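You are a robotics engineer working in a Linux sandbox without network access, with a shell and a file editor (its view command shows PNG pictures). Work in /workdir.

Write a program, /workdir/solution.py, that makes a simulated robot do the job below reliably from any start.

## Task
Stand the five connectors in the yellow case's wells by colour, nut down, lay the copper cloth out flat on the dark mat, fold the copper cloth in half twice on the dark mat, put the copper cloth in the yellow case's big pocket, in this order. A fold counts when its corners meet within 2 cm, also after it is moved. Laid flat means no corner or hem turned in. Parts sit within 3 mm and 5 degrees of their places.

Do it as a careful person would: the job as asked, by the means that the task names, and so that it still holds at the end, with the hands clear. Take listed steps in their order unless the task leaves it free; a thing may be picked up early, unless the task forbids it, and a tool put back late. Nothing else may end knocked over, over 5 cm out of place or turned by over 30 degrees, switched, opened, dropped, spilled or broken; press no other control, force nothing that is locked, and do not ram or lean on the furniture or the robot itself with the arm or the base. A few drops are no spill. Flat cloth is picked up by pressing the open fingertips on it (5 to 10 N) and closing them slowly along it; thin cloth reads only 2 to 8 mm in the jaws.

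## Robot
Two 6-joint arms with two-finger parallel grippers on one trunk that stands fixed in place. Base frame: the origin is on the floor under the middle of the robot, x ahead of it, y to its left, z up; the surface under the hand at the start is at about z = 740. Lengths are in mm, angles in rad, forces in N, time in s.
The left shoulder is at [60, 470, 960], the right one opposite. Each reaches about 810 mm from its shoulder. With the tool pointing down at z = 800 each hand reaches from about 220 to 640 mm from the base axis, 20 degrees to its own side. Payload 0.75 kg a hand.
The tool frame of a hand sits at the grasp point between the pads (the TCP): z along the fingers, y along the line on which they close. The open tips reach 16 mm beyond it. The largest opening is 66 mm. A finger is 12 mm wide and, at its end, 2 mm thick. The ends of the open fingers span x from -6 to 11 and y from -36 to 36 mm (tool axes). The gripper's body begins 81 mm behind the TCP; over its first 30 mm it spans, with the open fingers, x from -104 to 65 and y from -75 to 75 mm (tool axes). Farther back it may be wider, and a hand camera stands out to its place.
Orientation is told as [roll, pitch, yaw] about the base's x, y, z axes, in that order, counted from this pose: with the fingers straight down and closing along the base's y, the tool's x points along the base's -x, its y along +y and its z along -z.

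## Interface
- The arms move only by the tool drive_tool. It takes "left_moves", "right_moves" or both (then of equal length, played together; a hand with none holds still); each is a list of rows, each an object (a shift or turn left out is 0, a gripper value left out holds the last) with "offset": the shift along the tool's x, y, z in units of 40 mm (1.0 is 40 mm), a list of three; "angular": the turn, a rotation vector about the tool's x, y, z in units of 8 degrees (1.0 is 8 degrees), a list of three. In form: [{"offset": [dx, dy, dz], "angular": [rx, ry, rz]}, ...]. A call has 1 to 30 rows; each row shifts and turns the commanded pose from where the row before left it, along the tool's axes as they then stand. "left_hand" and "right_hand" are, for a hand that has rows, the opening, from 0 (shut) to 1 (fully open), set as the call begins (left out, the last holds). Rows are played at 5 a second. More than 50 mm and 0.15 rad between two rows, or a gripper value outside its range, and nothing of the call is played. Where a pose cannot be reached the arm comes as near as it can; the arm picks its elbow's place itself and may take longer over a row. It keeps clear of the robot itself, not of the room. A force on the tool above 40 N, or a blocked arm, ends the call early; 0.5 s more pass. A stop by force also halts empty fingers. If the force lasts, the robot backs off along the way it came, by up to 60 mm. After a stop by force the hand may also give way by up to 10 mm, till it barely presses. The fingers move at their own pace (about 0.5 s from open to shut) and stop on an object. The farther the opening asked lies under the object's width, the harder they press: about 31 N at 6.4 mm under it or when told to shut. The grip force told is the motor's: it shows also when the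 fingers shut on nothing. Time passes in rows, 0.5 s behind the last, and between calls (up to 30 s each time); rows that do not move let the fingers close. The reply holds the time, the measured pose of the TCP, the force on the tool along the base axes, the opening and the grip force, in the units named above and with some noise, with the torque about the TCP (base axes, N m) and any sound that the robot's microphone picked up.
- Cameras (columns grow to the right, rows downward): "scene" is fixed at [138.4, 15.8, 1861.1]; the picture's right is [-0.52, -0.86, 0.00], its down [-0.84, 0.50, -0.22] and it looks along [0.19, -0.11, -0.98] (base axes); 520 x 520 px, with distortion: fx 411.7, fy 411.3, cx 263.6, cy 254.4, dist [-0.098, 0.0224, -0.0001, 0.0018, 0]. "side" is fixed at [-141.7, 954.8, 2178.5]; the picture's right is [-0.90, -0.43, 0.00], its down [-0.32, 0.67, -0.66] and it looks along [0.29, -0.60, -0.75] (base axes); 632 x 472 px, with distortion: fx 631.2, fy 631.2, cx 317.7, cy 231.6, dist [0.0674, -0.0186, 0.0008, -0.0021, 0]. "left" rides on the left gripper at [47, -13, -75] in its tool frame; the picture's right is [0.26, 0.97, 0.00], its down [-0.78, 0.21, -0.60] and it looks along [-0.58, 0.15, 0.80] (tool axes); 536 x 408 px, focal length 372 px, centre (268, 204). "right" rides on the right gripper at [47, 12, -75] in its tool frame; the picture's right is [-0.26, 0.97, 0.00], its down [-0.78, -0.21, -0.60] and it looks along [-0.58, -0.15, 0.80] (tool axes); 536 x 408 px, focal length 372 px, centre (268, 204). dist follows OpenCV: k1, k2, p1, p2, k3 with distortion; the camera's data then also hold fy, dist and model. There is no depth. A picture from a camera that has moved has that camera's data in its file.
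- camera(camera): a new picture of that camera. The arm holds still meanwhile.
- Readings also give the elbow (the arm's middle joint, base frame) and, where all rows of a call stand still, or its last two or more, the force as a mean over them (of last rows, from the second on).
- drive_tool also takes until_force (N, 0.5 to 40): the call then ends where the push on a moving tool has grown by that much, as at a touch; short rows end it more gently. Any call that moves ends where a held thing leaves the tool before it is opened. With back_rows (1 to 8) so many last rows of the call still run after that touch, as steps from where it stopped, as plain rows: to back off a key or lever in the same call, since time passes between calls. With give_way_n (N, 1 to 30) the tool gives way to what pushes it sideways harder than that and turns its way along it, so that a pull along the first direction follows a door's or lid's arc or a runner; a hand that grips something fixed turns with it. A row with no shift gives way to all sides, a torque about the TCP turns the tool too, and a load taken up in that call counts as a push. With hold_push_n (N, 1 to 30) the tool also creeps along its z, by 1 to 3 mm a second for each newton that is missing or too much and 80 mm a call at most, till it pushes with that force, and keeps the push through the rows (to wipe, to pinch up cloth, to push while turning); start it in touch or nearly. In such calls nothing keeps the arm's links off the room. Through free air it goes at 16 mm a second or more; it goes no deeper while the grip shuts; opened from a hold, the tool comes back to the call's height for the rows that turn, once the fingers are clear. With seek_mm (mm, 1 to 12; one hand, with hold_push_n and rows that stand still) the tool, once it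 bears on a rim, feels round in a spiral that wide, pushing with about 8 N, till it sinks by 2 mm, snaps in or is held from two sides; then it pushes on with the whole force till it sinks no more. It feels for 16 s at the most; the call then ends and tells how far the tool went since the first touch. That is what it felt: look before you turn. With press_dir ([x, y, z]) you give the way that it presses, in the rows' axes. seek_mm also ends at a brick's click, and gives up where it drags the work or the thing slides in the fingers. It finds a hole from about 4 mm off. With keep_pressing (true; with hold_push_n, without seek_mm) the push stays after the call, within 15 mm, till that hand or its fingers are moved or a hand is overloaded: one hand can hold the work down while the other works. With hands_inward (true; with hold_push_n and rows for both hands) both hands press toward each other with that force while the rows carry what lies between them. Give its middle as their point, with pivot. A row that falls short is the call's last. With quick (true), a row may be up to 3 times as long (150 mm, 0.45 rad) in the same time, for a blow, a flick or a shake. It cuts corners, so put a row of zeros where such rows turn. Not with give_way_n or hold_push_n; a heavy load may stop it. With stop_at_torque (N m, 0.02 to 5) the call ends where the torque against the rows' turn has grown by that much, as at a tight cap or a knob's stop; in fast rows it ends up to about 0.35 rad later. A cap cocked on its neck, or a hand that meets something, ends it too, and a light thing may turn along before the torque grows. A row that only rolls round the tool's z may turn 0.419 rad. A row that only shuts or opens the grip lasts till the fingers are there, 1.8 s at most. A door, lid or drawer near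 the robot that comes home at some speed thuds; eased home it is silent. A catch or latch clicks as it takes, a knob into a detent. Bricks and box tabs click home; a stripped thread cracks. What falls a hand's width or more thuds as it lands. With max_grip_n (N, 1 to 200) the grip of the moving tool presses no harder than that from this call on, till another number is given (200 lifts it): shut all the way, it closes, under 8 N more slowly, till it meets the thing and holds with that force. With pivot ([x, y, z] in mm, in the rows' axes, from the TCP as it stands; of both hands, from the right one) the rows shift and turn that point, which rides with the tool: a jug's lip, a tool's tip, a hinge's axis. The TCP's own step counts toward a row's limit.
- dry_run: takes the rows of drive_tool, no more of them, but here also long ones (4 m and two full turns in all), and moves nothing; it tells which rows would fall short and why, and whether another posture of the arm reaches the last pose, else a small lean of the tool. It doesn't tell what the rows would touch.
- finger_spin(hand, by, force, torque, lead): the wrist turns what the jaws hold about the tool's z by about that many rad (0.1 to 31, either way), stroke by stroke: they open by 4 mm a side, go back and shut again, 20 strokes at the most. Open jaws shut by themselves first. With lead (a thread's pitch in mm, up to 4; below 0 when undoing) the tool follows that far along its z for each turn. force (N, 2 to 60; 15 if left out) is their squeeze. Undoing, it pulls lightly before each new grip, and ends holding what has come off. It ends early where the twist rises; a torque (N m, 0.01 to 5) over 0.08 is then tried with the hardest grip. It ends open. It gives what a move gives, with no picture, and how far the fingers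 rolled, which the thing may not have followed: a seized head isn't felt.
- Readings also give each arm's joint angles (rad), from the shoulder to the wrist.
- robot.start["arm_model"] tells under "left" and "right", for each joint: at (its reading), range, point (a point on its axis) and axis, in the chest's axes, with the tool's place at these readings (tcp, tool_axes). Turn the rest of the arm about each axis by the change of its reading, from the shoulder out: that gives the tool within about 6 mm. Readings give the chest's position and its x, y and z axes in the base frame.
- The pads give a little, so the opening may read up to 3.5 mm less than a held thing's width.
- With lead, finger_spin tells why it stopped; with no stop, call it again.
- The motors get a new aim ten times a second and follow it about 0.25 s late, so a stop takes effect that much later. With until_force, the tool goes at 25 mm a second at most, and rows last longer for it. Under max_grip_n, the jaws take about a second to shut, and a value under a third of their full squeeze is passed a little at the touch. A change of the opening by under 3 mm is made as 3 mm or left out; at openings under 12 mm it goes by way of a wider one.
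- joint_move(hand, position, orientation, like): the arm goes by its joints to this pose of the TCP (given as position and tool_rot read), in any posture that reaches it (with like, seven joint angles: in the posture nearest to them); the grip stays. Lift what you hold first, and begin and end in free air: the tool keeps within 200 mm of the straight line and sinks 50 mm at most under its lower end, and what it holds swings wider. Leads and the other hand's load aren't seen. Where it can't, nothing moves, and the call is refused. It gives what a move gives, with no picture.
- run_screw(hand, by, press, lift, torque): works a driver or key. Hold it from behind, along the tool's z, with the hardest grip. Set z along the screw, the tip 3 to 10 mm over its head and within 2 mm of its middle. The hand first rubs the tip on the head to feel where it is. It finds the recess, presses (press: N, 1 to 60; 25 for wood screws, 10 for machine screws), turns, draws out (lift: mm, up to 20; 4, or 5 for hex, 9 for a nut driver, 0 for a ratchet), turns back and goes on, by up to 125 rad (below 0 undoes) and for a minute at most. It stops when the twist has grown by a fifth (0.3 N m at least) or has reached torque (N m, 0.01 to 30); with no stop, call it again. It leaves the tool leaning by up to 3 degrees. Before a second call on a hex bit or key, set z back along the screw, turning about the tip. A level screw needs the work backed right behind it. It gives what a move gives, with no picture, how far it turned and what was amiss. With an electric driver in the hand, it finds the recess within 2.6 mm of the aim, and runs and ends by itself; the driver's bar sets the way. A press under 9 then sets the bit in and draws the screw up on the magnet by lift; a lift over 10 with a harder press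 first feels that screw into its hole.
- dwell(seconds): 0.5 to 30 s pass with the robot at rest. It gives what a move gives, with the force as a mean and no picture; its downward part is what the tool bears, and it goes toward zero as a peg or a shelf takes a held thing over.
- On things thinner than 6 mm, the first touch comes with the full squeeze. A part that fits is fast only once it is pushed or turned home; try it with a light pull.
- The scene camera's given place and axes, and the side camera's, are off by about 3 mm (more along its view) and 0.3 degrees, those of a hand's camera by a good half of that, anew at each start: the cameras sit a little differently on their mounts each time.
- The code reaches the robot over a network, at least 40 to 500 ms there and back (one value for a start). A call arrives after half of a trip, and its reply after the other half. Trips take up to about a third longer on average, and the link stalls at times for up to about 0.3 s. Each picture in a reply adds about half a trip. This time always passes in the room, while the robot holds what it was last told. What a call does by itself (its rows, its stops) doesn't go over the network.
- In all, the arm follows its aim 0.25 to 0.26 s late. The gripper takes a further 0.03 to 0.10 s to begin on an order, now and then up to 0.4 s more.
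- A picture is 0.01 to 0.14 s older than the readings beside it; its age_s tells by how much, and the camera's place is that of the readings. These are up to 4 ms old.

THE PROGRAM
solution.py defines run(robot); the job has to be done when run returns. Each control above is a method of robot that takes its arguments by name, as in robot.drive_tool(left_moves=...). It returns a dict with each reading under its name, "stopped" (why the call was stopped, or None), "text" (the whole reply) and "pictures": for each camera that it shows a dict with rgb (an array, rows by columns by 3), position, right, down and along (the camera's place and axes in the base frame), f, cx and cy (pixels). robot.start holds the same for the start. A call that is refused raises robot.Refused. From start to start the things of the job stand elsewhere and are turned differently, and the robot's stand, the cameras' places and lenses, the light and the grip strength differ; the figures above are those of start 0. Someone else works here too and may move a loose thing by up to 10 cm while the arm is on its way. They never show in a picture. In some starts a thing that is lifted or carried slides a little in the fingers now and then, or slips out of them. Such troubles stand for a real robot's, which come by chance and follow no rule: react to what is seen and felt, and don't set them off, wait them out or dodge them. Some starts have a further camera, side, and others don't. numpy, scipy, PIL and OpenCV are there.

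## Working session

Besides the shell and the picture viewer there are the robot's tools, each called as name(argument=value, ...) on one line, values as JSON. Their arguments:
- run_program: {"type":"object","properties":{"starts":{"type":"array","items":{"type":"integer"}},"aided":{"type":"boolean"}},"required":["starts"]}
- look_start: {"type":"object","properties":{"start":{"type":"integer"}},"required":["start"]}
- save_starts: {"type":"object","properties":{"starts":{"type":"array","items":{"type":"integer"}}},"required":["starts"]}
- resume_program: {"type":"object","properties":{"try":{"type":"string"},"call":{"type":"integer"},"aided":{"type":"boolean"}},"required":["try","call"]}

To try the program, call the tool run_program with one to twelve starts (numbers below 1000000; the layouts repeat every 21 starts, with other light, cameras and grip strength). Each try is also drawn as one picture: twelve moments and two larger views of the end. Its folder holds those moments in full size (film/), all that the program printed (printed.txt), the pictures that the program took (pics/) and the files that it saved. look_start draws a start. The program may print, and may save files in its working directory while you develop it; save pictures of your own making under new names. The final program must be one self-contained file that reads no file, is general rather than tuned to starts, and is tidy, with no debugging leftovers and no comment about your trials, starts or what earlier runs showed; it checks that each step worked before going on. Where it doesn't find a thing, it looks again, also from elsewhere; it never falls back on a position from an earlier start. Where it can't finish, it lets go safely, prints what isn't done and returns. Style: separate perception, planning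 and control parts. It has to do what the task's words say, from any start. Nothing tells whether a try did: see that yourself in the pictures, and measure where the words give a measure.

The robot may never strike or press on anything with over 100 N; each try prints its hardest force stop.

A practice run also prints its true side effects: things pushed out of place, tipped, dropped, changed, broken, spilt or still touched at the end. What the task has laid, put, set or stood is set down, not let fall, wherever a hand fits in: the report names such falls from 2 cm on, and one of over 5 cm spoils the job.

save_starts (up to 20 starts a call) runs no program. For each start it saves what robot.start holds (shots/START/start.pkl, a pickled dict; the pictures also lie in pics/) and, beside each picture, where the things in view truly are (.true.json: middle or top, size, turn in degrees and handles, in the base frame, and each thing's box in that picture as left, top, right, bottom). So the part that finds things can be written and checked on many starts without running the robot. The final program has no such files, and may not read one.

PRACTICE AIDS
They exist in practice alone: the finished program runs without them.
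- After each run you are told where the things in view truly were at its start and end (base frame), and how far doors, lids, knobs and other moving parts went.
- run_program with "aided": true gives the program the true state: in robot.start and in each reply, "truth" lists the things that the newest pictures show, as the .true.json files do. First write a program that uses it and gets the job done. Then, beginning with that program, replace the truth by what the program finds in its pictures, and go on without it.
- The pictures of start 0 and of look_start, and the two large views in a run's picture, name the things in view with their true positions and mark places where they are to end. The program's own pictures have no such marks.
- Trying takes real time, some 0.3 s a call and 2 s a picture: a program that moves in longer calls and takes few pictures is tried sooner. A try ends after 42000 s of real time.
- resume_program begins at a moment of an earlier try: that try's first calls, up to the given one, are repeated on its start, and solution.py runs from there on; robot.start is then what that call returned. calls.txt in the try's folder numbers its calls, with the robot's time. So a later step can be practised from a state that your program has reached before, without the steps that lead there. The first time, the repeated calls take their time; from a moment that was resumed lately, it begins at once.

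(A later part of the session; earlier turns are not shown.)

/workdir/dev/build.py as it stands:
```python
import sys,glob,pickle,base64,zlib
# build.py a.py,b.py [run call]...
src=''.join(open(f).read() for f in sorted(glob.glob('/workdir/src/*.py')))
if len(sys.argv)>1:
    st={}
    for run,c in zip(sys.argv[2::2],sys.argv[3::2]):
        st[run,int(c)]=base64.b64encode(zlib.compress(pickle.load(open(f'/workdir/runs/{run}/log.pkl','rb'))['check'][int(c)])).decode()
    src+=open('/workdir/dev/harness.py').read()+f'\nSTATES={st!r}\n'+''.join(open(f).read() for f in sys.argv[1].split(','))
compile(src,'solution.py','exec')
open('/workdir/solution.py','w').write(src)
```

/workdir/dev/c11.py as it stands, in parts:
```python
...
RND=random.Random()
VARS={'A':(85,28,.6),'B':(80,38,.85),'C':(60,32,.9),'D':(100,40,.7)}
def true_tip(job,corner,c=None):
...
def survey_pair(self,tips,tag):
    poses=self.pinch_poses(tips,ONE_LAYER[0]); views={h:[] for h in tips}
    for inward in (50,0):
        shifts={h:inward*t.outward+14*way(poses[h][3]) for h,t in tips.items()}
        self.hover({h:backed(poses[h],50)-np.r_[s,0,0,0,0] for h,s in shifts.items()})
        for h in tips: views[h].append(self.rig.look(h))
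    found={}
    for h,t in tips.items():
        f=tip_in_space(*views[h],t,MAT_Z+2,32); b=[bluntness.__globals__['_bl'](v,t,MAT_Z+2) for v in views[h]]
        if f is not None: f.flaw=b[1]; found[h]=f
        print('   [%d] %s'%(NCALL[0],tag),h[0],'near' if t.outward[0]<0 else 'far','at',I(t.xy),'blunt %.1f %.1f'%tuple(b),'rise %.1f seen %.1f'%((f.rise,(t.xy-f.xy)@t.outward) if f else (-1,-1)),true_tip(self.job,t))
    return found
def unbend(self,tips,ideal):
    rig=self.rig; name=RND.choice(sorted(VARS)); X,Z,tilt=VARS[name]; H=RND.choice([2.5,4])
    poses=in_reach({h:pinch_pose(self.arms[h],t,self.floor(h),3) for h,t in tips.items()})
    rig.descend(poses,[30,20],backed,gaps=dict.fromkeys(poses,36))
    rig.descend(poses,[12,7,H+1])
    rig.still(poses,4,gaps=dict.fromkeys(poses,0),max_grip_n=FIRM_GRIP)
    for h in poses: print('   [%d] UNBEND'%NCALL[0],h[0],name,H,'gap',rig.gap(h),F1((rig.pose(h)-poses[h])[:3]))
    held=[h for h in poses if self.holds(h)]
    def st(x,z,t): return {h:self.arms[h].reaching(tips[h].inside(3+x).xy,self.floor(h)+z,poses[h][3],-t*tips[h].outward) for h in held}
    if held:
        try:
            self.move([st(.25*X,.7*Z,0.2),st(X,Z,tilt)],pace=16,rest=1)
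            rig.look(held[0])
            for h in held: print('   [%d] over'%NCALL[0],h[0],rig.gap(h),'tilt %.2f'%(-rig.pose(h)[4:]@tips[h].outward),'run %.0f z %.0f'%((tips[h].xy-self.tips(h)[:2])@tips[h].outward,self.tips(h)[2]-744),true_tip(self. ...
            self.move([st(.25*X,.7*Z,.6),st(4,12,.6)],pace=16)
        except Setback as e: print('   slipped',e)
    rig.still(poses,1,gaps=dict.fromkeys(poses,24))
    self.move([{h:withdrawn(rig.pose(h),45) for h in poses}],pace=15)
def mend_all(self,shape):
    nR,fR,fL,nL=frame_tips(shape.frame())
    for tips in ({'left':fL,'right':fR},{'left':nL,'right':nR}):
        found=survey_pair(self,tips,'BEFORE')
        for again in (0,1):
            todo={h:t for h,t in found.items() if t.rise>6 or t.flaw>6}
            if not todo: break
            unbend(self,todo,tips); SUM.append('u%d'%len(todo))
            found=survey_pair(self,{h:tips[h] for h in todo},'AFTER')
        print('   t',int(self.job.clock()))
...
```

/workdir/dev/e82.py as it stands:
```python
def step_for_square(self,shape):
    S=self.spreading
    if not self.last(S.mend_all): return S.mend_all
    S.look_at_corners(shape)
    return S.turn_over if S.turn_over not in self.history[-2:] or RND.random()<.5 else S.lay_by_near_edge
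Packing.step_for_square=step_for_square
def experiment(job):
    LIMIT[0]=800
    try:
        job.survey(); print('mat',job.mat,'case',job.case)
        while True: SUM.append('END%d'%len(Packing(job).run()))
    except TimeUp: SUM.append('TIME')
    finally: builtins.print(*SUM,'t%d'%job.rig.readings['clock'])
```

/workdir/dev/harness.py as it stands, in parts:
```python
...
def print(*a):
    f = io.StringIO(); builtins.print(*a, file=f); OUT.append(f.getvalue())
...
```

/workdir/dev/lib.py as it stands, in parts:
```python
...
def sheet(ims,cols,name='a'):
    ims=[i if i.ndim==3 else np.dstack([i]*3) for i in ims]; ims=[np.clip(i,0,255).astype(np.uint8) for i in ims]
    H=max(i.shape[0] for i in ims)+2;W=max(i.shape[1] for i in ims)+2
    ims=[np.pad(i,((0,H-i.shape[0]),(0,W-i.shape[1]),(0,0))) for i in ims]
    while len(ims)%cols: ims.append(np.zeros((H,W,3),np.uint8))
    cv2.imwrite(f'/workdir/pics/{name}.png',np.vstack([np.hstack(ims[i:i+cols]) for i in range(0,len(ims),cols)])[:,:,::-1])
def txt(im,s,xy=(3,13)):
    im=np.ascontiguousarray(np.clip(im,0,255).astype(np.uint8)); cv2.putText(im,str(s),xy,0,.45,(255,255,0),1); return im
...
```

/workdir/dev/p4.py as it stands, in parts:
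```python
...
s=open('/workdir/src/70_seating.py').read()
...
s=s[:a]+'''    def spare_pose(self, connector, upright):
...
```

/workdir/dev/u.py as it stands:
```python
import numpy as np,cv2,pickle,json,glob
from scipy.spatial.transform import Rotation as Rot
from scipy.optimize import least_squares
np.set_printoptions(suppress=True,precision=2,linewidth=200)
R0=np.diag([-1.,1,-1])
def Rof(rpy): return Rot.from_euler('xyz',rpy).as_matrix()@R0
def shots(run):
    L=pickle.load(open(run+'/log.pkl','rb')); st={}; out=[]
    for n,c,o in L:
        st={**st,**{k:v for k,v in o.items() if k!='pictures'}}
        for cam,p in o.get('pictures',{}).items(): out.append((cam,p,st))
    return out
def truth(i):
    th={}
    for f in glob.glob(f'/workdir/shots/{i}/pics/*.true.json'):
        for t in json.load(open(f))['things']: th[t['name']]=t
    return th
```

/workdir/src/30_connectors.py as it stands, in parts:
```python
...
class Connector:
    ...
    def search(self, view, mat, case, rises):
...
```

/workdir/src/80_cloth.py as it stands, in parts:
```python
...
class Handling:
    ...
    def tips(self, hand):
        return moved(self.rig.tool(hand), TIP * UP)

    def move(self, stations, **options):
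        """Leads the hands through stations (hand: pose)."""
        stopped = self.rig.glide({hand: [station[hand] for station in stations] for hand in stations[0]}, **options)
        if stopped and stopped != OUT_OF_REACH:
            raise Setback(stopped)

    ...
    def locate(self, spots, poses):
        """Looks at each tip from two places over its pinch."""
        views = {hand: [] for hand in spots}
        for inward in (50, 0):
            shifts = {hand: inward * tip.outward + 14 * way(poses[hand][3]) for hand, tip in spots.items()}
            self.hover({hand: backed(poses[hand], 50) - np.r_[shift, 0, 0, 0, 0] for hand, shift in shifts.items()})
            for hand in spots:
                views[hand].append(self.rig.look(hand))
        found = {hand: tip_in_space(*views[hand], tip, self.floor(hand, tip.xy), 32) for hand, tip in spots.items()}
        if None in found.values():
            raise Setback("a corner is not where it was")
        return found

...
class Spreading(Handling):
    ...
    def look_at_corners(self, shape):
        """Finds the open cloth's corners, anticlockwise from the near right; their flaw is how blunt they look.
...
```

resume_program(try="071_start160", call=119, aided=true)

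```text
start 160: the program ran to its end; ended at 321 s after 69 calls; force stops 0; side effects: none; picture: runs/086_start160/film.png
truly, at the start (base frame, mm): red attenuator middle [382.0, -639.0, 768.0], turned 45.0 degrees; orange attenuator middle [238.0, -474.0, 768.0], turned -114.0 degrees; blue attenuator middle [256.0, -267.0, 768.0], turned -92.0 degrees; white finned load middle [406.0, -537.0, 769.0], turned 21.0 degrees; green stub aerial middle [242.0, -375.0, 780.0], turned -101.0 degrees; copper cloth middle [429.0, 324.0, 758.0], its own corners [[467.0, 413.0, 741.0], [422.0, 339.0, 741.0], [369.0, 225.0, 741.0], [512.0, 363.0, 742.0]], 22% lying open; dark mat top [430.0, -30.0, 742.0], turned -90.0 degrees; yellow case's big pocket top [465.0, -375.0, 744.0], turned -90.0 degrees; yellow case middle [435.0, -375.0, 757.0], turned -90.0 degrees
truly, at the end (base frame, mm): red attenuator middle [382.0, -639.0, 768.0], turned 45.0 degrees; orange attenuator middle [238.0, -474.0, 768.0], turned -114.0 degrees; blue attenuator middle [256.0, -267.0, 768.0], turned -92.0 degrees; white finned load middle [406.0, -537.0, 769.0], turned 21.0 degrees; green stub aerial middle [242.0, -375.0, 780.0], turned -101.0 degrees; copper cloth middle [439.0, -16.0, 744.0], its own corners [[282.0, -172.0, 762.0], [589.0, -171.0, 743.0], [603.0, 144.0, 743.0], [284.0, 138.0, 754.0]], 97% lying open; dark mat top [430.0, -30.0, 742.0], turned -90.0 degrees; yellow case's big pocket top [465.0, -375.0, 744.0], turned -90.0 degrees; yellow case middle [435.0, -375.0, 757.0], turned -90.0 degrees; leaflet middle [782.0, -165.0, 873.0], turned -97.0 degrees
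resumed ('071_start160', 119) 215.6 216.0
[122] SHAPE 1.021/0.97 true [[281,-166,755],[588,-152,764],[611,151,743],[288,150,754]]
      frame [[276,-168],[599,-169],[612,152],[283,155]] [324,322,329,323] ['Tip([589,-154],-54,f18)']
[122] MEND_ALL t=223 
   [128] BEFORE l far at [612,152] blunt 0.4 1.0 rise 1.1 seen 6.2 c2 short 2 aside -0 z 0
   [128] BEFORE r far at [599,-169] blunt 10.9 20.9 rise 21.9 seen 23.5 c1 short 20 aside 4 z 21
   [134] UNBEND r D 2.5 gap 1.7 [-0.3,1.6,1.2]
   [136] over r 1.5 tilt 0.69 run 107 z 42 c1 short -14 aside 5 z 58
   [144] AFTER r far at [599,-169] blunt 1.4 1.0 rise 0.2 seen 12.0 c1 short 8 aside -7 z 0
   t 253
   [150] BEFORE l near at [283,155] blunt 6.0 1.6 rise 0.0 seen 4.2 c3 short 7 aside 0 z 11
   [150] BEFORE r near at [276,-168] blunt 12.8 3.0 rise 8.1 seen 3.2 c0 short 5 aside 2 z 12
   [156] UNBEND r D 4 gap 1.7 [-1.3,0.4,4.9]
   [158] over r 1.7 tilt 0.46 run 100 z 37 c0 short 3 aside 3 z 40
   [166] AFTER r near at [276,-168] blunt 2.6 2.6 rise 13.5 seen 0.1 c0 short 3 aside 7 z 14
   [172] UNBEND r C 2.5 gap 1.7 [-0.7,-0.4,3.4]
   [174] over r 1.7 tilt 0.36 run 58 z 26 c0 short 3 aside 2 z 32
   [181] AFTER r near at [276,-168] blunt 11.7 3.0 rise 19.0 seen -0.6 c0 short 2 aside 7 z 19
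   t 305
   [184] BLUNT 0.4 [612,152] short 12 z 0 sides [315,319]
   [184] BLUNT 0.8 [599,-169] short 6 z 0 sides [308,315]
   [188] BLUNT 2.5 [283,155] short 13 z 11 sides [310,319]
   [188] BLUNT 1.7 [276,-168] short 2 z 19 sides [308,310]
  320 s: corners cut off by 1.7, 0.8, 0.4, 2.5 mm
```

```bash
cd /workdir/dev; sed -n 95,276p ../src/10_geometry.py; cat t144.py; ls ../runs/086_start160/pics | head -50
```

```text
def turn(rotvec):
    return cv2.Rodrigues(np.asarray(rotvec, float))[0]


def rotvec_of(matrix):
    return Rotation.from_matrix(matrix).as_rotvec()


def frame(rotation, origin):
    out = np.eye(4)
    out[:3, :3], out[:3, 3] = rotation, origin
    return out


def twist(x):
    return frame(turn(x[:3]), x[3:6])


def twist_of(transform):
    return np.r_[rotvec_of(transform[:3, :3]), transform[:3, 3]]


def steps_through(frames):
    """The twists that lead from each frame to the next."""
    return [twist_of(np.linalg.inv(a) @ b) for a, b in zip(frames, frames[1:])]


def moved(transform, points):
    return np.asarray(points, float) @ transform[:3, :3].T + transform[:3, 3]


def pose(xy, z, yaw=0.0, lean=(0.0, 0.0)):
    return np.array([xy[0], xy[1], z, yaw, lean[0], lean[1]], float)


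def raised(p, dz):
    return p + np.array([0, 0, dz, 0, 0, 0])


def frame_of(p):
    return frame(turn([p[5], -p[4], 0.0]) @ turn(p[3] * UP) @ FINGERS_DOWN, p[:3])


def pose_of(transform, near_yaw):
    fingers = transform[:3, 2]
    lean = unit(fingers[:2]) * np.arccos(np.clip(-fingers[2], -1, 1))
    upright = turn([-lean[1], lean[0], 0.0]) @ transform[:3, :3]
    yaw = near_yaw + wrap(heading(-upright[:2, 0]) - near_yaw)
    return pose(transform[:2, 3], transform[2, 3], yaw, lean)


def backed(p, distance):
    """The pose drawn back along its fingers."""
    return np.r_[p[:3] - distance * frame_of(p)[:3, 2], p[3:]]


def withdrawn(p, distance):
    """The pose drawn back along its pads, as steeply as they allow."""
    closing = frame_of(p)[:3, 1]
    return np.r_[p[:3] + distance * unit(UP - closing[2] * closing), p[3:]]


def by_tips(p):
    """The pose that puts the fingertips, not the TCP, at the place of p."""
    return backed(p, TIP)


def support_z(xy, mat, case):
    """The height of what a small thing would rest on there."""
    on_case = unplaced(case, xy)
    if (np.abs(on_case - POCKET_MIDDLE) < POCKET_HALF).all():
        return POCKET_Z
    if (np.abs(on_case) < CASE_HALF).all():
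        return RING_Z
    return MAT_Z if (np.abs(unplaced(mat, xy)) < MAT_HALF).all() else TABLE_Z


def most_lean_ahead(tips, yaw):
    """How far the fingers may lean along x there before the gripper nears the robot's plate."""
    return (tips[0] - 244 - 13 * abs(np.sin(yaw)) + 0.6 * max(0.0, tips[2] - 765)) / 103


class Setback(Exception):
    """A step did not work out; the job looks again and decides how to go on."""


class Arm:
    """Kinematics of one arm, and the errors by which it differs from its readings.

    errors: six joint offsets, a shift of the shoulder, a twist of the camera on its mount.
    """

    JOINTS = [0, 1, 3, 4, 5, 6]
    ERROR_SPREAD = np.array([0.03, 0.02, 0.02, 0.06, 0.04, 0.06, 8, 8, 6,
                             0.004, 0.004, 0.004, 2, 2, 2])

    def __init__(self, model, chest):
        def pick(key):
            return np.array(model[key], float)[self.JOINTS]

        self.zero, self.limits = pick("at"), pick("range")
        self.axes, self.points = unit(pick("axis")), pick("point") + chest
        axes = Rotation.from_matrix(np.array(model["tool_axes"]).T).as_matrix()
        self.tool = frame(axes, np.array(model["tcp"]) + chest)
        self.shoulder = self.points[1]
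        self.hand_length = norm(self.points[4] - self.tool[:3, 3])
        self.span = norm(self.points[2] - self.points[1]) + norm(self.points[4] - self.points[2])
        self.roll_sign = np.sign(self.axes[5] @ self.tool[:3, 2])
        self.errors = np.zeros(15)

    def chain(self, q):
        """Tool frame at the joint angles q, and the joints' axes and points there."""
        rotation, shift = np.eye(3), np.zeros(3)
        axes, points = np.empty((6, 3)), np.empty((6, 3))
        for j in range(6):
            axes[j], points[j] = rotation @ self.axes[j], rotation @ self.points[j] + shift
            rotation = rotation @ turn(self.axes[j] * (q[j] - self.zero[j]))
            shift = points[j] - rotation @ self.points[j]
        return frame(rotation, shift) @ self.tool, axes, points

    def correction(self, q, errors=None):
        """Takes a frame on the hand from where it is read to where it truly is."""
        errors = self.errors if errors is None else errors
        out = self.chain(q + errors[:6])[0] @ np.linalg.inv(self.chain(q)[0])
        out[:3, 3] += errors[6:9]
        return out

    def true_camera(self, q, read_frame, errors=None):
        errors = self.errors if errors is None else errors
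        return self.correction(q, errors) @ read_frame @ twist(errors[9:])

    def bearing(self, xy):
        return heading(np.asarray(xy)[:2] - self.shoulder[:2])

    def joints_for(self, p, margin=0.06):
        """Joint readings at which the tool truly has the pose p; None if out of reach."""
        goal = frame_of(p)
        goal[:3, 3] -= self.errors[6:9]
        wrist = goal[:3, 3] - self.hand_length * goal[:3, 2]
        if norm(wrist - self.shoulder) > self.span - 40 * margin - 1:
            return None
        bearing = self.bearing(wrist)
        q = np.array([bearing * self.axes[0, 2], 0.1, 1.7, 0.0, 1.2,
                      wrap(bearing - p[3]) * self.roll_sign])
        for _ in range(40):
            now, axes, points = self.chain(q)
            miss = np.r_[(goal[:3, 3] - now[:3, 3]) / 300, rotvec_of(goal[:3, :3] @ now[:3, :3].T)]
            if norm(miss) < 2e-4:
                q = q - self.errors[:6]
                inside = (q > self.limits[:, 0] + margin) & (q < self.limits[:, 1] - margin)
                return q if inside.all() and q[4] > 0.12 else None
            jacobian = np.vstack([np.cross(axes, now[:3, 3] - points).T / 300, axes.T])
            step = np.linalg.solve(jacobian.T @ jacobian + 1e-5 * np.eye(6), jacobian.T @ miss)
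            q = q + step * min(1.0, 0.5 / np.abs(step).max())
        return None

    def slack(self, p):
        """How much farther the arm could stretch in that pose."""
        return self.span - norm(moved(frame_of(p), -self.hand_length * UP) - self.errors[6:9] - self.shoulder)

    def takes(self, p):
        """Whether the arm has the pose with room to spare, off the robot's own plate and with the wrist bent."""
        tips = moved(frame_of(p), TIP * UP)
        if self.slack(p) < 14 or p[4] > most_lean_ahead(tips, p[3]) + 1e-6:
            return False
        q = self.joints_for(p)
        return q is not None and q[4] > 0.22 and abs(q[3]) < 1.5

    def reaching(self, xy, z, yaw, lean=(0.0, 0.0)):
        """A pose with the fingertips there, as near to that yaw and lean as the arm allows."""
        bearing = self.bearing(xy)
        for turn_share, lean_share in itertools.product((1.0, 0.8, 0.5, 0.0), np.linspace(1, 0, 13)):
            facing = bearing + turn_share * (yaw - bearing)
            for more in np.arange(0, 1.35, 0.03):
                leaning = lean_share * np.asarray(lean) + more * way(bearing)
                leaning[0] = min(leaning[0], most_lean_ahead(at_height(xy, z), facing))
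                p = by_tips(pose(xy, z, facing, leaning))
                if self.takes(p):
                    return p
                if self.slack(p) > 60:
                    break
        raise Setback("a place is out of reach")
from lib import *
r=sys.argv[1]
fs=[f for f in sorted(glob.glob('/workdir/runs/'+r+'/pics/*.png'),key=lambda f:int(os.path.basename(f).split('_')[0])) if 'scene' not in f and 'side' not in f and not os.path.basename(f).startswith('000')]
fs=fs[int(sys.argv[2]):int(sys.argv[3])]
sheet([txt(cv2.imread(f)[40:400,90:450,::-1]*1.3,os.path.basename(f)) for f in fs],4)
148_right.json
148_right.png
151_scene.json
151_scene.png
153_left.json
153_left.png
154_right.json
154_right.png
156_left.json
156_left.png
157_right.json
157_right.png
166_right.json
166_right.png
173_right.json
173_right.png
175_right.json
175_right.png
177_left.json
177_left.png
178_right.json
178_right.png
180_left.json
180_left.png
181_right.json
181_right.png
190_right.json
190_right.png
197_right.json
197_right.png
199_right.json
199_right.png
208_right.json
208_right.png
213_right.json
213_right.png
215_right.json
215_right.png
218_left.json
218_left.png
219_right.json
219_right.png
222_left.json
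222_left.png
223_right.json
223_right.png
```

```bash
cd /workdir/dev; python3 - <<'E'
from lib import *
fs=['153_left','154_right','156_left','157_right','177_left','178_right','180_left','181_right','166_right','190_right','208_right','215_right']
sheet([txt(cv2.resize(cv2.imread('/workdir/runs/086_start160/pics/%s.png'%f)[:,:,::-1]*1.3,None,fx=.75,fy=.75),f) for f in fs],4)
E
```

```text
(no output)
```

View /workdir/pics/a.png

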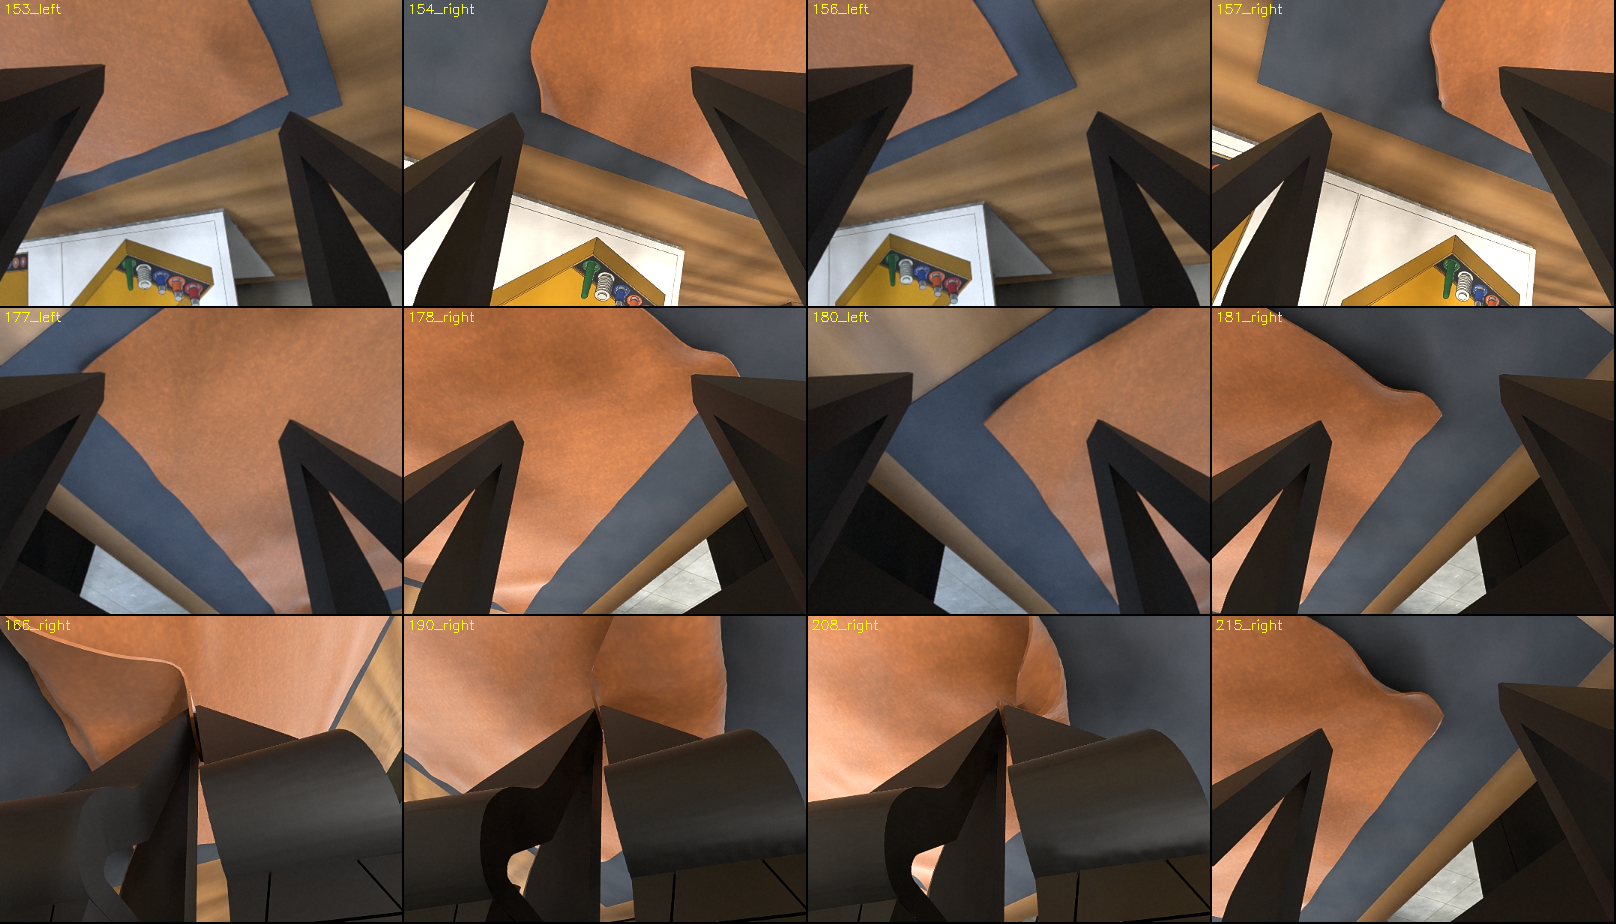

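```bash
cd /workdir/runs; for r in $(ls | cut -d_ -f1 | sort -u | tail -26); do n=$(ls -d ${r}_* | wc -l); b=$(cat ${r}_*/printed.txt 2>/dev/null | grep -c 'BLUNT.*short'); s=$(cat ${r}_*/printed.txt 2>/dev/null| grep -c 'STRIP.*L'); k=$(cat ${r}_*/printed.txt 2>/dev/null| grep -c 'STACK.*bottom'); echo $r n=$n blunt=$b strip=$s stack=$k; done; cat ../dev/t141.py; cat ../dev/lib.py
```

```text
061 n=12 blunt=0 strip=0 stack=0
062 n=12 blunt=0 strip=0 stack=0
063 n=12 blunt=0 strip=0 stack=0
064 n=12 blunt=0 strip=0 stack=0
065 n=12 blunt=0 strip=0 stack=0
066 n=1 blunt=0 strip=0 stack=0
067 n=1 blunt=0 strip=0 stack=0
068 n=1 blunt=0 strip=0 stack=0
069 n=1 blunt=0 strip=0 stack=0
070 n=12 blunt=0 strip=0 stack=0
071 n=12 blunt=0 strip=0 stack=0
072 n=12 blunt=0 strip=0 stack=0
073 n=12 blunt=0 strip=0 stack=0
074 n=3 blunt=0 strip=0 stack=0
075 n=3 blunt=0 strip=0 stack=0
076 n=4 blunt=0 strip=0 stack=0
077 n=12 blunt=0 strip=0 stack=0
078 n=12 blunt=0 strip=0 stack=0
079 n=12 blunt=0 strip=0 stack=0
080 n=12 blunt=0 strip=0 stack=0
081 n=6 blunt=0 strip=0 stack=0
082 n=12 blunt=0 strip=0 stack=0
083 n=1 blunt=8 strip=0 stack=0
084 n=1 blunt=0 strip=0 stack=0
085 n=1 blunt=4 strip=0 stack=0
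086 n=1 blunt=4 strip=0 stack=0
import glob,re,json,numpy as np,sys
def C(l): 
    m=re.findall(r'\[\[[-\d,\[\]]+\]\]',l); return np.array(json.loads(m[-1])) if m else None
for f in sorted(sum((glob.glob('/workdir/runs/%s_*/log.txt'%r) for r in sys.argv[1:]),[])):
    on=False
    for l in open(f):
        if 'order' in l: o=json.loads(l.split('order')[1])
        if 'QUARTER' in l: on=True; print(f[14:26],l.strip(),'KL' if o[3]%2 else 'KR')
        if 'FETCH' in l or 'STOW' in l or 'DRAW_TOP' in l: on=False
        if on and any(k in l for k in ('hanging','SHAPE','towing','lifted','hems')):
            c=C(l)
            if c is None or c.shape!=(4,3): continue
            c=c[o]; k=[k for k in ('hanging','SHAPE','towing','lifted','hems') if k in l][0]
            if k in('hems','lifted') and np.linalg.norm(c[0]-c[3])<100: continue
            print('    %-8s'%k,l.split()[0],' 1-2 %-16s 4-3 %-16s 3-2 %-16s'%tuple(str(list(map(int,x))) for x in (c[0]-c[1],c[3]-c[2],c[2]-c[1])),'z',c[:,2]-743)
import glob,json,pickle,time,sys,os
exec(''.join(open(f).read() for f in sorted(glob.glob('/workdir/src/*.py'))))
from u import truth
np.set_printoptions(suppress=True,precision=2,linewidth=200)
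def views(run,only=None):
    run='/workdir/runs/'+run; V=pickle.load(open(run+'/log.pkl','rb'))['views']
    fs=[f for f in sorted(glob.glob(run+'/pics/*.png'),key=lambda f:int(os.path.basename(f).split('_')[0])) if not os.path.basename(f).startswith('000')][-len(V):]
    out=[]
    for f,d in zip(fs,V):
        assert d['camera'] in f,(f,d['camera'])
        if only and not only(d): continue
        p=json.load(open(f[:-4]+'.json')); p['rgb']=cv2.imread(f)[:,:,::-1]; v=View(p,d['tone']); v.frame=d['frame']; v.tool=d['tool']; v.joints=d['joints']; v.gap=d['gap']; v.info=d; v.file=f; v.call=d['call']; v.camera=d['camera']; out.append(v)
    return out
def state(run,call):
    return pickle.loads(pickle.load(open('/workdir/runs/'+run+'/log.pkl','rb'))['check'][call])
def sheet(ims,cols,name='a'):
    ims=[i if i.ndim==3 else np.dstack([i]*3) for i in ims]; ims=[np.clip(i,0,255).astype(np.uint8) for i in ims]
    H=max(i.shape[0] for i in ims)+2;W=max(i.shape[1] for i in ims)+2
    ims=[np.pad(i,((0,H-i.shape[0]),(0,W-i.shape[1]),(0,0))) for i in ims]
    while len(ims)%cols: ims.append(np.zeros((H,W,3),np.uint8))
    cv2.imwrite(f'/workdir/pics/{name}.png',np.vstack([np.hstack(ims[i:i+cols]) for i in range(0,len(ims),cols)])[:,:,::-1])
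def txt(im,s,xy=(3,13)):
    im=np.ascontiguousarray(np.clip(im,0,255).astype(np.uint8)); cv2.putText(im,str(s),xy,0,.45,(255,255,0),1); return im
def ortho(v,plan,z=742):
    return v.sample(v.rgb,v.project(at_height(plan.xy,z)))
def up(im): return np.ascontiguousarray(np.swapaxes(im,0,1)[::-1,::-1])
PAL=np.array([(70,80,100),(150,110,60),(230,200,0),(255,0,0),(255,130,0),(0,60,255),(0,200,0),(255,160,170),(255,255,255),(0,0,0),(90,0,90)],np.uint8)
def crop(im,px,r,s=1):
    o=cv2.getRectSubPix(np.clip(im,0,255).astype(np.uint8),(2*r,2*r),tuple(float(a) for a in px)); return cv2.resize(o,None,fx=s,fy=s,interpolation=cv2.INTER_NEAREST)
def overlay(v,o,r=75,s=3,centre=None):
    px=v.project(o.points); c=np.rint(px.mean(0) if centre is None else centre); im=crop(v.rgb*1.4,c-.5,r,s); ok=o.agreeing(v)
    for p,k in zip(px,ok): cv2.circle(im,tuple(np.rint((p-c+r+.5)*s-.5).astype(int)),1,(0,255,255) if k else (255,0,255),-1)
    return im
def landmarks(run,call):
    L=pickle.load(open('/workdir/runs/'+run+'/log.pkl','rb'))['check']
    k=max([c for c in L if c<=call] or [min(L)]); s=pickle.loads(L[k]); return s
```

```bash
cd /workdir/runs; for r in $(ls | cut -d_ -f1 | sort -u | tail -22); do n=$(ls -d ${r}_* | wc -l); b=$(cat ${r}_*/log.txt 2>/dev/null | grep -c 'BLUNT.*short'); s=$(cat ${r}_*/log.txt 2>/dev/null| grep -c 'HALVE'); k=$(cat ${r}_*/log.txt 2>/dev/null| grep -c 'QUARTER'); t=$(cat ${r}_*/log.txt 2>/dev/null| grep -c 'SHAPE.*/0'); echo $r n=$n blunt=$b halve=$s quarter=$k truth=$t; done; grep -n -A40 'HALVE' 077_start*/log.txt | head -90 | cut -c1-220
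```

```text
065 n=12 blunt=0 halve=0 quarter=0 truth=0
066 n=1 blunt=0 halve=0 quarter=0 truth=0
067 n=1 blunt=0 halve=0 quarter=0 truth=0
068 n=1 blunt=0 halve=0 quarter=0 truth=0
069 n=1 blunt=0 halve=0 quarter=0 truth=0
070 n=12 blunt=152 halve=11 quarter=8 truth=153
071 n=12 blunt=136 halve=11 quarter=7 truth=147
072 n=12 blunt=0 halve=0 quarter=0 truth=0
073 n=12 blunt=0 halve=0 quarter=0 truth=0
074 n=3 blunt=4 halve=0 quarter=0 truth=12
075 n=3 blunt=0 halve=0 quarter=0 truth=14
076 n=4 blunt=12 halve=0 quarter=0 truth=17
077 n=12 blunt=0 halve=0 quarter=0 truth=0
078 n=12 blunt=0 halve=0 quarter=0 truth=0
079 n=12 blunt=0 halve=0 quarter=0 truth=0
080 n=12 blunt=0 halve=0 quarter=0 truth=0
081 n=6 blunt=0 halve=0 quarter=0 truth=0
082 n=12 blunt=0 halve=0 quarter=0 truth=0
083 n=1 blunt=8 halve=0 quarter=0 truth=2
084 n=1 blunt=0 halve=0 quarter=0 truth=0
085 n=1 blunt=4 halve=0 quarter=0 truth=1
086 n=1 blunt=4 halve=0 quarter=0 truth=1
```

```bash
cd /workdir/dev; cat > t145.py <<'E'
import glob,re,json,numpy as np,sys
for f in sorted(sum((glob.glob('/workdir/runs/%s_*/log.txt'%r) for r in sys.argv[1:]),[])):
    B=[]; line=None; lay=''
    for l in open(f):
        m=re.search(r'BLUNT ([-\d.]+) \S+ short (-?\d+) z (-?\d+)',l)
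        if m: B.append('%3.0f/%2d'%(float(m[1]),int(m[3])))
        for k,n in (('OPEN_OUT','O'),('LAY_AGAIN','A'),('TURN_OVER','t'),('NEAR_EDGE','n')):
            if k in l: lay=n
        if 'HALVE' in l:
            if line: print(line)
            b=B[-4:]; line=f[14:26]+' '+lay+' nR %s fR %s fL %s nL %s'%(b[3],b[1],b[0],b[2]) if len(b)==4 else '?'
        if line and 'order' in l: o=json.loads(l.split('order')[1]); line+=' KL' if o[3]%2 else ' KR'
        if line and 'STRIP' in l: line+=' | '+l.split('STRIP')[1].strip()
        if line and 'STACK' in l: line+=' | '+l.split('STACK')[1].split()[0]+' '+' '.join(l.split('top')[1].split()[1:4])+' 3d '+l.split()[-1]
    if line: print(line)
E
python3 t145.py 070 071
```

```text
070_start145 A nR   8/11 fR   2/ 4 fL   2/ 0 nL   1/ 0 | 17.8 L [-3,2,1] R [6,14,11] | 24.6 [9,13,0] [5,13,6] [1,-9,4] 3d 24 | 19.3 [9,14,0] [5,17,5] [-1,-1,3] 3d 19
070_start146 O nR   2/ 2 fR   0/10 fL   2/ 4 nL   2/ 8 | 8.8 L [-4,-8,8] R [-6,-2,1] | 10.8 [-5,1,5] [-15,-2,3] [-11,-9,13] 3d 19 | 10.5 [-3,2,5] [-14,-1,5] [-10,-10,14] 3d 20
070_start147 A nR   1/ 4 fR   1/16 fL   2/ 0 nL   0/ 5 | 12.3 L [-1,3,4] R [-9,6,7] | 18.4 [-1,-1,11] [5,17,4] [11,12,8] 3d 20 | 3.9 [-3,1,7] [3,18,2] [6,15,5] 3d 19 | 20.2 [-2,1,9] [7,15,3] [12,13,5] 3d 19
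070_start148 O nR   1/ 9 fR   2/ 0 fL   0/ 5 nL   3/13 | 10.5 L [2,-8,12] R [-2,-6,3] KR
070_start148 A nR   0/ 0 fR   0/ 6 fL   4/19 nL   3/ 0 | 7.5 L [-3,4,1] R [-4,5,0] | 57.8 [-2,-8,-2] [-11,-9,-3] [-30,-47,-4] 3d 56
070_start150 O nR   1/ 9 fR   0/ 3 fL   1/ 8 nL   1/ 4 | 8.5 L [-5,-5,6] R [-6,-4,2] | 43.1 [15,-16,4] [29,31,0] [35,25,6] 3d 49 | 39.5 [13,-16,2] [22,31,2] [20,27,8] 3d 48 | 39.1 [13,-16,2] [22,31,0] [18,28,7] 3d 48 | 38.6 [13,-16,2] [21,32,0] [18,29,5] 3d 49
070_start151 A nR   8/17 fR   1/ 5 fL   4/17 nL   1/ 0 | 16.0 L [-1,-8,2] R [8,1,19]
070_start152 A nR   3/10 fR   1/ 1 fL   1/ 0 nL   1/ 2 | 13.9 L [-21,-3,-4] R [1,-1,12]
070_start153 O nR   1/ 3 fR   1/ 0 fL   0/ 0 nL   2/ 4 | 6.7 L [5,-6,6] R [-4,-4,1] | 26.6 [-3,34,0] [24,42,1] [23,38,6] 3d 48 | 7.6 [-2,34,-2] [14,41,-1] [0,38,2] 3d 43 | 29.3 [5,8,2] [22,17,5] [16,15,10] 3d 28
070_start154 A nR   2/10 fR   1/ 0 fL   6/ 0 nL   1/ 0 | 4.2 L [-16,9,-4] R [1,-1,10] | 19.1 [2,7,4] [29,1,10] [17,5,9] 3d 31 | 28.5 [-2,9,1] [19,9,9] [6,12,8] 3d 23
070_start155 t nR   2/10 fR   0/ 0 fL   3/10 nL   0/ 6 | 25.6 L [-14,11,12] R [2,1,11]
071_start156 O nR   5/ 0 fR   1/11 fL   2/ 1 nL   1/ 9 | 5.7 L [-1,-3,10] R [-7,-5,0] | 23.9 [10,8,6] [-8,7,4] [-7,-17,16] 3d 32 | 22.4 [6,21,4] [-15,20,3] [-15,-1,15] 3d 32 | 20.1 [3,25,2] [-21,29,2] [-22,11,15] 3d 36 | 21.1 [3,26,0] [-26,40,0] [-28,21,12] 3d 48
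071_start158 t nR   3/11 fR   1/ 0 fL   3/20 nL   0/ 0 | 7.8 L [-5,-1,3] R [0,1,12] | 7.2 [-12,17,1] [0,22,2] [-7,18,9] 3d 22 | 10.4 [3,2,1] [14,5,2] [9,4,9] 3d 15
071_start159 O nR   0/ 0 fR   1/ 0 fL   1/ 4 nL   4/ 1 KL
071_start159 O nR   1/ 7 fR   1/ 0 fL   0/ 4 nL   0/10 | 11.2 L [-3,-8,11] R [-1,-7,6]
071_start160 O nR   2/12 fR   1/21 fL   0/ 0 nL   1/11 | 8.7 L [-3,-5,13] R [-18,-18,5] KL
071_start162 O nR   4/ 2 fR   1/ 0 fL   1/ 0 nL   4/ 9 KR
071_start162 O nR   0/ 6 fR   3/ 0 fL   3/ 9 nL   1/ 4 | 6.4 L [0,1,12] R [-1,2,5]
071_start164 O nR   5/ 0 fR   2/ 0 fL   3/ 0 nL   1/ 8 | 9.1 L [-2,-7,9] R [-3,-6,0] | 22.6 [-1,-2,1] [-13,-1,1] [-14,-20,12] 3d 27 | 16.1 [0,1,2] [-15,11,0] [-19,-5,5] 3d 20 | 9.9 [0,1,2] [-17,13,0] [-21,3,6] 3d 22
071_start165 O nR   2/ 6 fR   1/ 0 fL   0/ 0 nL   1/11 | 9.3 L [-2,-7,10] R [-3,-2,2] | 23.8 [3,7,1] [-5,5,1] [15,2,12] 3d 23 | 20.8 [-7,5,1] [-25,6,0] [-9,5,12] 3d 26
071_start166 t nR   4/ 1 fR   0/ 4 fL   3/13 nL   3/11 | 3.7 L [-18,13,6] R [-3,6,2]
071_start167 A nR   2/ 9 fR   1/ 0 fL   5/ 0 nL   4/ 0 | 20.8 L [-1,1,2] R [1,6,8] | 28.5 [0,-1,2] [-15,-5,7] [-14,-24,0] 3d 28 | 19.3 [0,5,1] [-16,4,5] [-19,-14,0] 3d 27
```

```bash
cd /workdir/dev; cat > t146.py <<'E'
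import glob,re,json,numpy as np,sys
for f in sorted(sum((glob.glob('/workdir/runs/%s_*/log.txt'%r) for r in sys.argv[1:]),[])):
    B=[]; line=None; lay=''; loc=''; g=''
    for l in open(f):
        for k,n in (('OPEN_OUT','O'),('LAY_AGAIN','A'),('TURN_OVER','t'),('NEAR_EDGE','n')):
            if k in l: lay=n; loc=''; g=''
        if 'located' in l and lay!='O': loc+=' '+' '.join(re.findall(r'rise (\d+)',l))
        if 'gaps' in l: g+=' '+l.split('gaps')[1].split(' at')[0]
        if 'FACE' in l: line=f[14:26]+' '+lay+' '+l.split('FACE')[1].strip()+' rise'+loc+' gaps'+g; B=[]
        m=re.search(r'BLUNT ([-\d.]+) \S+ short (-?\d+) z (-?\d+)',l)
        if m and line:
            B.append('%3.0f/%2d/%2d'%(float(m[1]),int(m[2]),int(m[3])))
            if len(B)==4: print('%-100s'%line,'nL',B[2],'nR',B[3],' fL',B[0],'fR',B[1]); line=None
E
python3 t146.py 070 071 074 076 | sort -k2,2
```

```text
071_start160 A -1 2.3 1.5 rise 0 2 gaps  [2.3, 1.5]                                                  nL  15/23/13 nR   1/ 5/ 0  fL   0/ 0/ 1 fR   0/ 3/ 9
071_start161 A -1 2.0 10.3 rise 0 2 gaps  [2.0, 10.3]                                                nL   0/ 3/ 7 nR   7/15/14  fL   9/ 7/ 0 fR   1/ 4/ 0
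071_start161 A -1 2.2 2.0 rise 0 2 gaps  [2.2, 2.0]                                                  nL   6/ 7/15 nR  11/20/11  fL   8/10/ 0 fR   0/ 4/ 0
071_start163 A -1 1.9 2.4 rise 0 0 gaps  [1.9, 2.4]                                                  nL   3/ 0/ 0 nR  10/18/ 9  fL   3/ 9/ 9 fR   1/ 7/ 4
071_start167 A -1 1.8 2.0 rise 15 0 gaps  [1.8, 2.0]                                                 nL   4/ 8/ 0 nR   2/ 5/ 9  fL   5/ 9/ 0 fR   1/ 4/ 0
071_start167 A -1 2.0 2.0 rise 5 14 gaps  [2.0, 2.0]                                                 nL   4/ 8/13 nR  20/39/18  fL   0/21/18 fR   3/ 5/ 0
076_start194 A -1 2.6 1.9 rise 3 4 gaps  [2.6, 1.9]                                                  nL   1/ 2/ 0 nR   2/ 6/ 2  fL  11/13/ 7 fR   0/ 1/ 5
076_start195 A -1 2.6 1.8 rise 0 0 gaps  [2.6, 1.8]                                                  nL   1/ 8/12 nR  12/21/14  fL  11/12/ 0 fR   1/ 5/ 0
076_start197 A -1 1.9 1.9 rise 0 0 gaps  [1.9, 1.9]                                                  nL   4/-1/15 nR  10/13/10  fL   7/12/ 0 fR   0/ 6/ 0
071_start156 O 1 1.8 2.0 rise gaps  [1.7]  [2.0]  [1.8]                                              nL   1/ 5/ 9 nR   5/23/ 0  fL   2/ 4/ 1 fR   1/14/11
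071_start157 O 1 1.7 1.7 rise gaps  [0.0]  [2.5]  [1.7]  [1.7]                                       nL  12/11/ 0 nR   2/ 2/ 3  fL   0/ 1/14 fR   4/15/13
071_start158 O 1 2.1 1.6 rise gaps  [1.6]  [1.6]  [2.1]                                              nL  10/15/ 0 nR   1/ 1/ 7  fL   0/ 3/ 5 fR   1/ 3/ 0
071_start159 O 1 1.6 1.4 rise gaps  [1.6]  [1.6]  [1.6]                                              nL   4/-1/ 1 nR   0/ 3/ 0  fL   1/ 4/ 4 fR   1/ 4/ 0
071_start159 O 1 1.8 1.8 rise gaps  [1.6]  [1.2]  [0.0]  [1.8]  [1.8]                                nL   0/ 5/10 nR   1/ 4/ 7  fL   0/ 5/ 4 fR   1/ 2/ 0
071_start160 O 1 1.7 1.7 rise gaps  [1.7]  [1.7]  [1.7]                                              nL   1/ 7/11 nR   2/ 5/12  fL   0/ 1/ 0 fR   1/20/21
071_start160 O 1 1.7 1.7 rise gaps  [6.3]  [1.7]  [1.7]                                              nL   2/10/ 9 nR   1/-3/ 7  fL   1/ 5/ 0 fR  12/31/13
071_start162 O 1 1.9 1.9 rise gaps  [1.9]  [1.9]  [1.9]                                              nL   1/ 4/ 4 nR   0/-2/ 6  fL   3/14/ 9 fR   3/ 2/ 0
071_start162 O 1 1.9 2.2 rise gaps  [1.9]  [2.2]  [1.9]                                              nL   4/ 7/ 9 nR   4/-2/ 2  fL   1/ 8/ 0 fR   1/ 0/ 0
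071_start163 O 1 2.4 1.9 rise gaps  [4.1]  [1.9]  [2.4]                                              nL  10/11/ 0 nR   4/ 7/ 0  fL   0/ 5/ 8 fR   0/ 2/ 0
071_start164 O 1 2.0 1.8 rise gaps  [1.8]  [1.8]  [2.0]                                              nL   1/ 3/ 8 nR   5/ 7/ 0  fL   3/ 6/ 0 fR   2/ 7/ 0
071_start164 O 1 2.0 2.2 rise gaps  [2.5]  [2.2]  [2.0]                                              nL   0/ 1/ 6 nR  13/17/ 4  fL   3/19/12 fR   0/ 5/ 1
071_start165 O 1 1.8 1.8 rise gaps  [1.8]  [1.8]  [1.8]                                              nL   1/ 4/11 nR   2/ 5/ 6  fL   0/ 0/ 0 fR   1/ 3/ 0
071_start166 O 1 1.9 1.6 rise gaps  [1.9]  [1.6]  [0.0]  [1.9]                                       nL  14/11/ 0 nR   0/ 1/ 6  fL   0/ 2/ 1 fR   0/11/ 9
074_start190 O -1 1 2.0 2.0 rise gaps  [2.0]  [1.6]  [2.0]                                           nL  -0/-3/11 nR  28/33/ 0  fL  21/ 1/ 0 fR   1/10/ 0
071_start157 t -1 1.7 2.2 rise 14 10 gaps  [1.7, 2.2]                                                nL   1/ 0/ 6 nR  18/28/13  fL   3/ 9/ 9 fR   0/ 4/ 3
071_start158 t -1 1.8 1.8 rise 6 0 gaps  [1.8, 1.8]                                                  nL   1/-2/ 2 nR  11/20/11  fL   2/20/20 fR   0/ 4/ 0
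071_start166 t -1 1.6 1.9 rise 0 9 gaps  [1.6, 1.9]                                                  nL   3/-1/11 nR   4/ 7/ 1  fL   3/12/13 fR   0/ 5/ 4
```

```bash
cd /workdir/dev; PYTHONPATH=. python3 - <<'E'
s=open('c11.py').read()
s=s.replace("for inward in (50,0):","for inward in (28,-22):")
s=s.replace("VARS={'A':(85,28,.6),'B':(80,38,.85),'C':(60,32,.9),'D':(100,40,.7)}","VARS={'A':(85,28,.6),'B':(80,38,.85),'D':(100,40,.7),'E':(105,32,.6),'F':(72,23,.6)}")
s=s.replace("name=RND.choice(sorted(VARS)); X,Z,tilt=VARS[name]; H=RND.choice([2.5,4])","name=RND.choice('AEF' if list(tips.values())[0].outward[0]<0 else 'ABD'); X,Z,tilt=VARS[name]; H=RND.choice([1,2.5])")
s=s.replace("if not todo: break","if not todo or (again and RND.random()<.6): break")
s=s.replace("self.move([st(.25*X,.7*Z,.6),st(4,12,.6)],pace=16)","self.move([st(.25*X,.7*Z,.6),st(2,9,.6)],pace=16)")
open('c11.py','w').write(s)
s=open('e82.py').read()
s=s.replace("    S.look_at_corners(shape)\n","").replace("S.turn_over if S.turn_over not in self.history[-2:] or RND.random()<.5 else S.lay_by_near_edge","S.turn_over").replace("=800","=760")
open('e82.py','w').write(s)
from ed import sub
E
cat ed.py; sed -i 's/for inward in (50, 0):/for inward in (28, -22):/' ../src/80_cloth.py; python3 build.py c7.py,c8.py,c11.py,e82.py
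```

```text
def sub(f,a,b):
    f='/workdir/src/'+f.removesuffix('.py')+'.py'; s=open(f).read(); assert s.count(a)==1,(f,a,s.count(a)); open(f,'w').write(s.replace(a,b))
```

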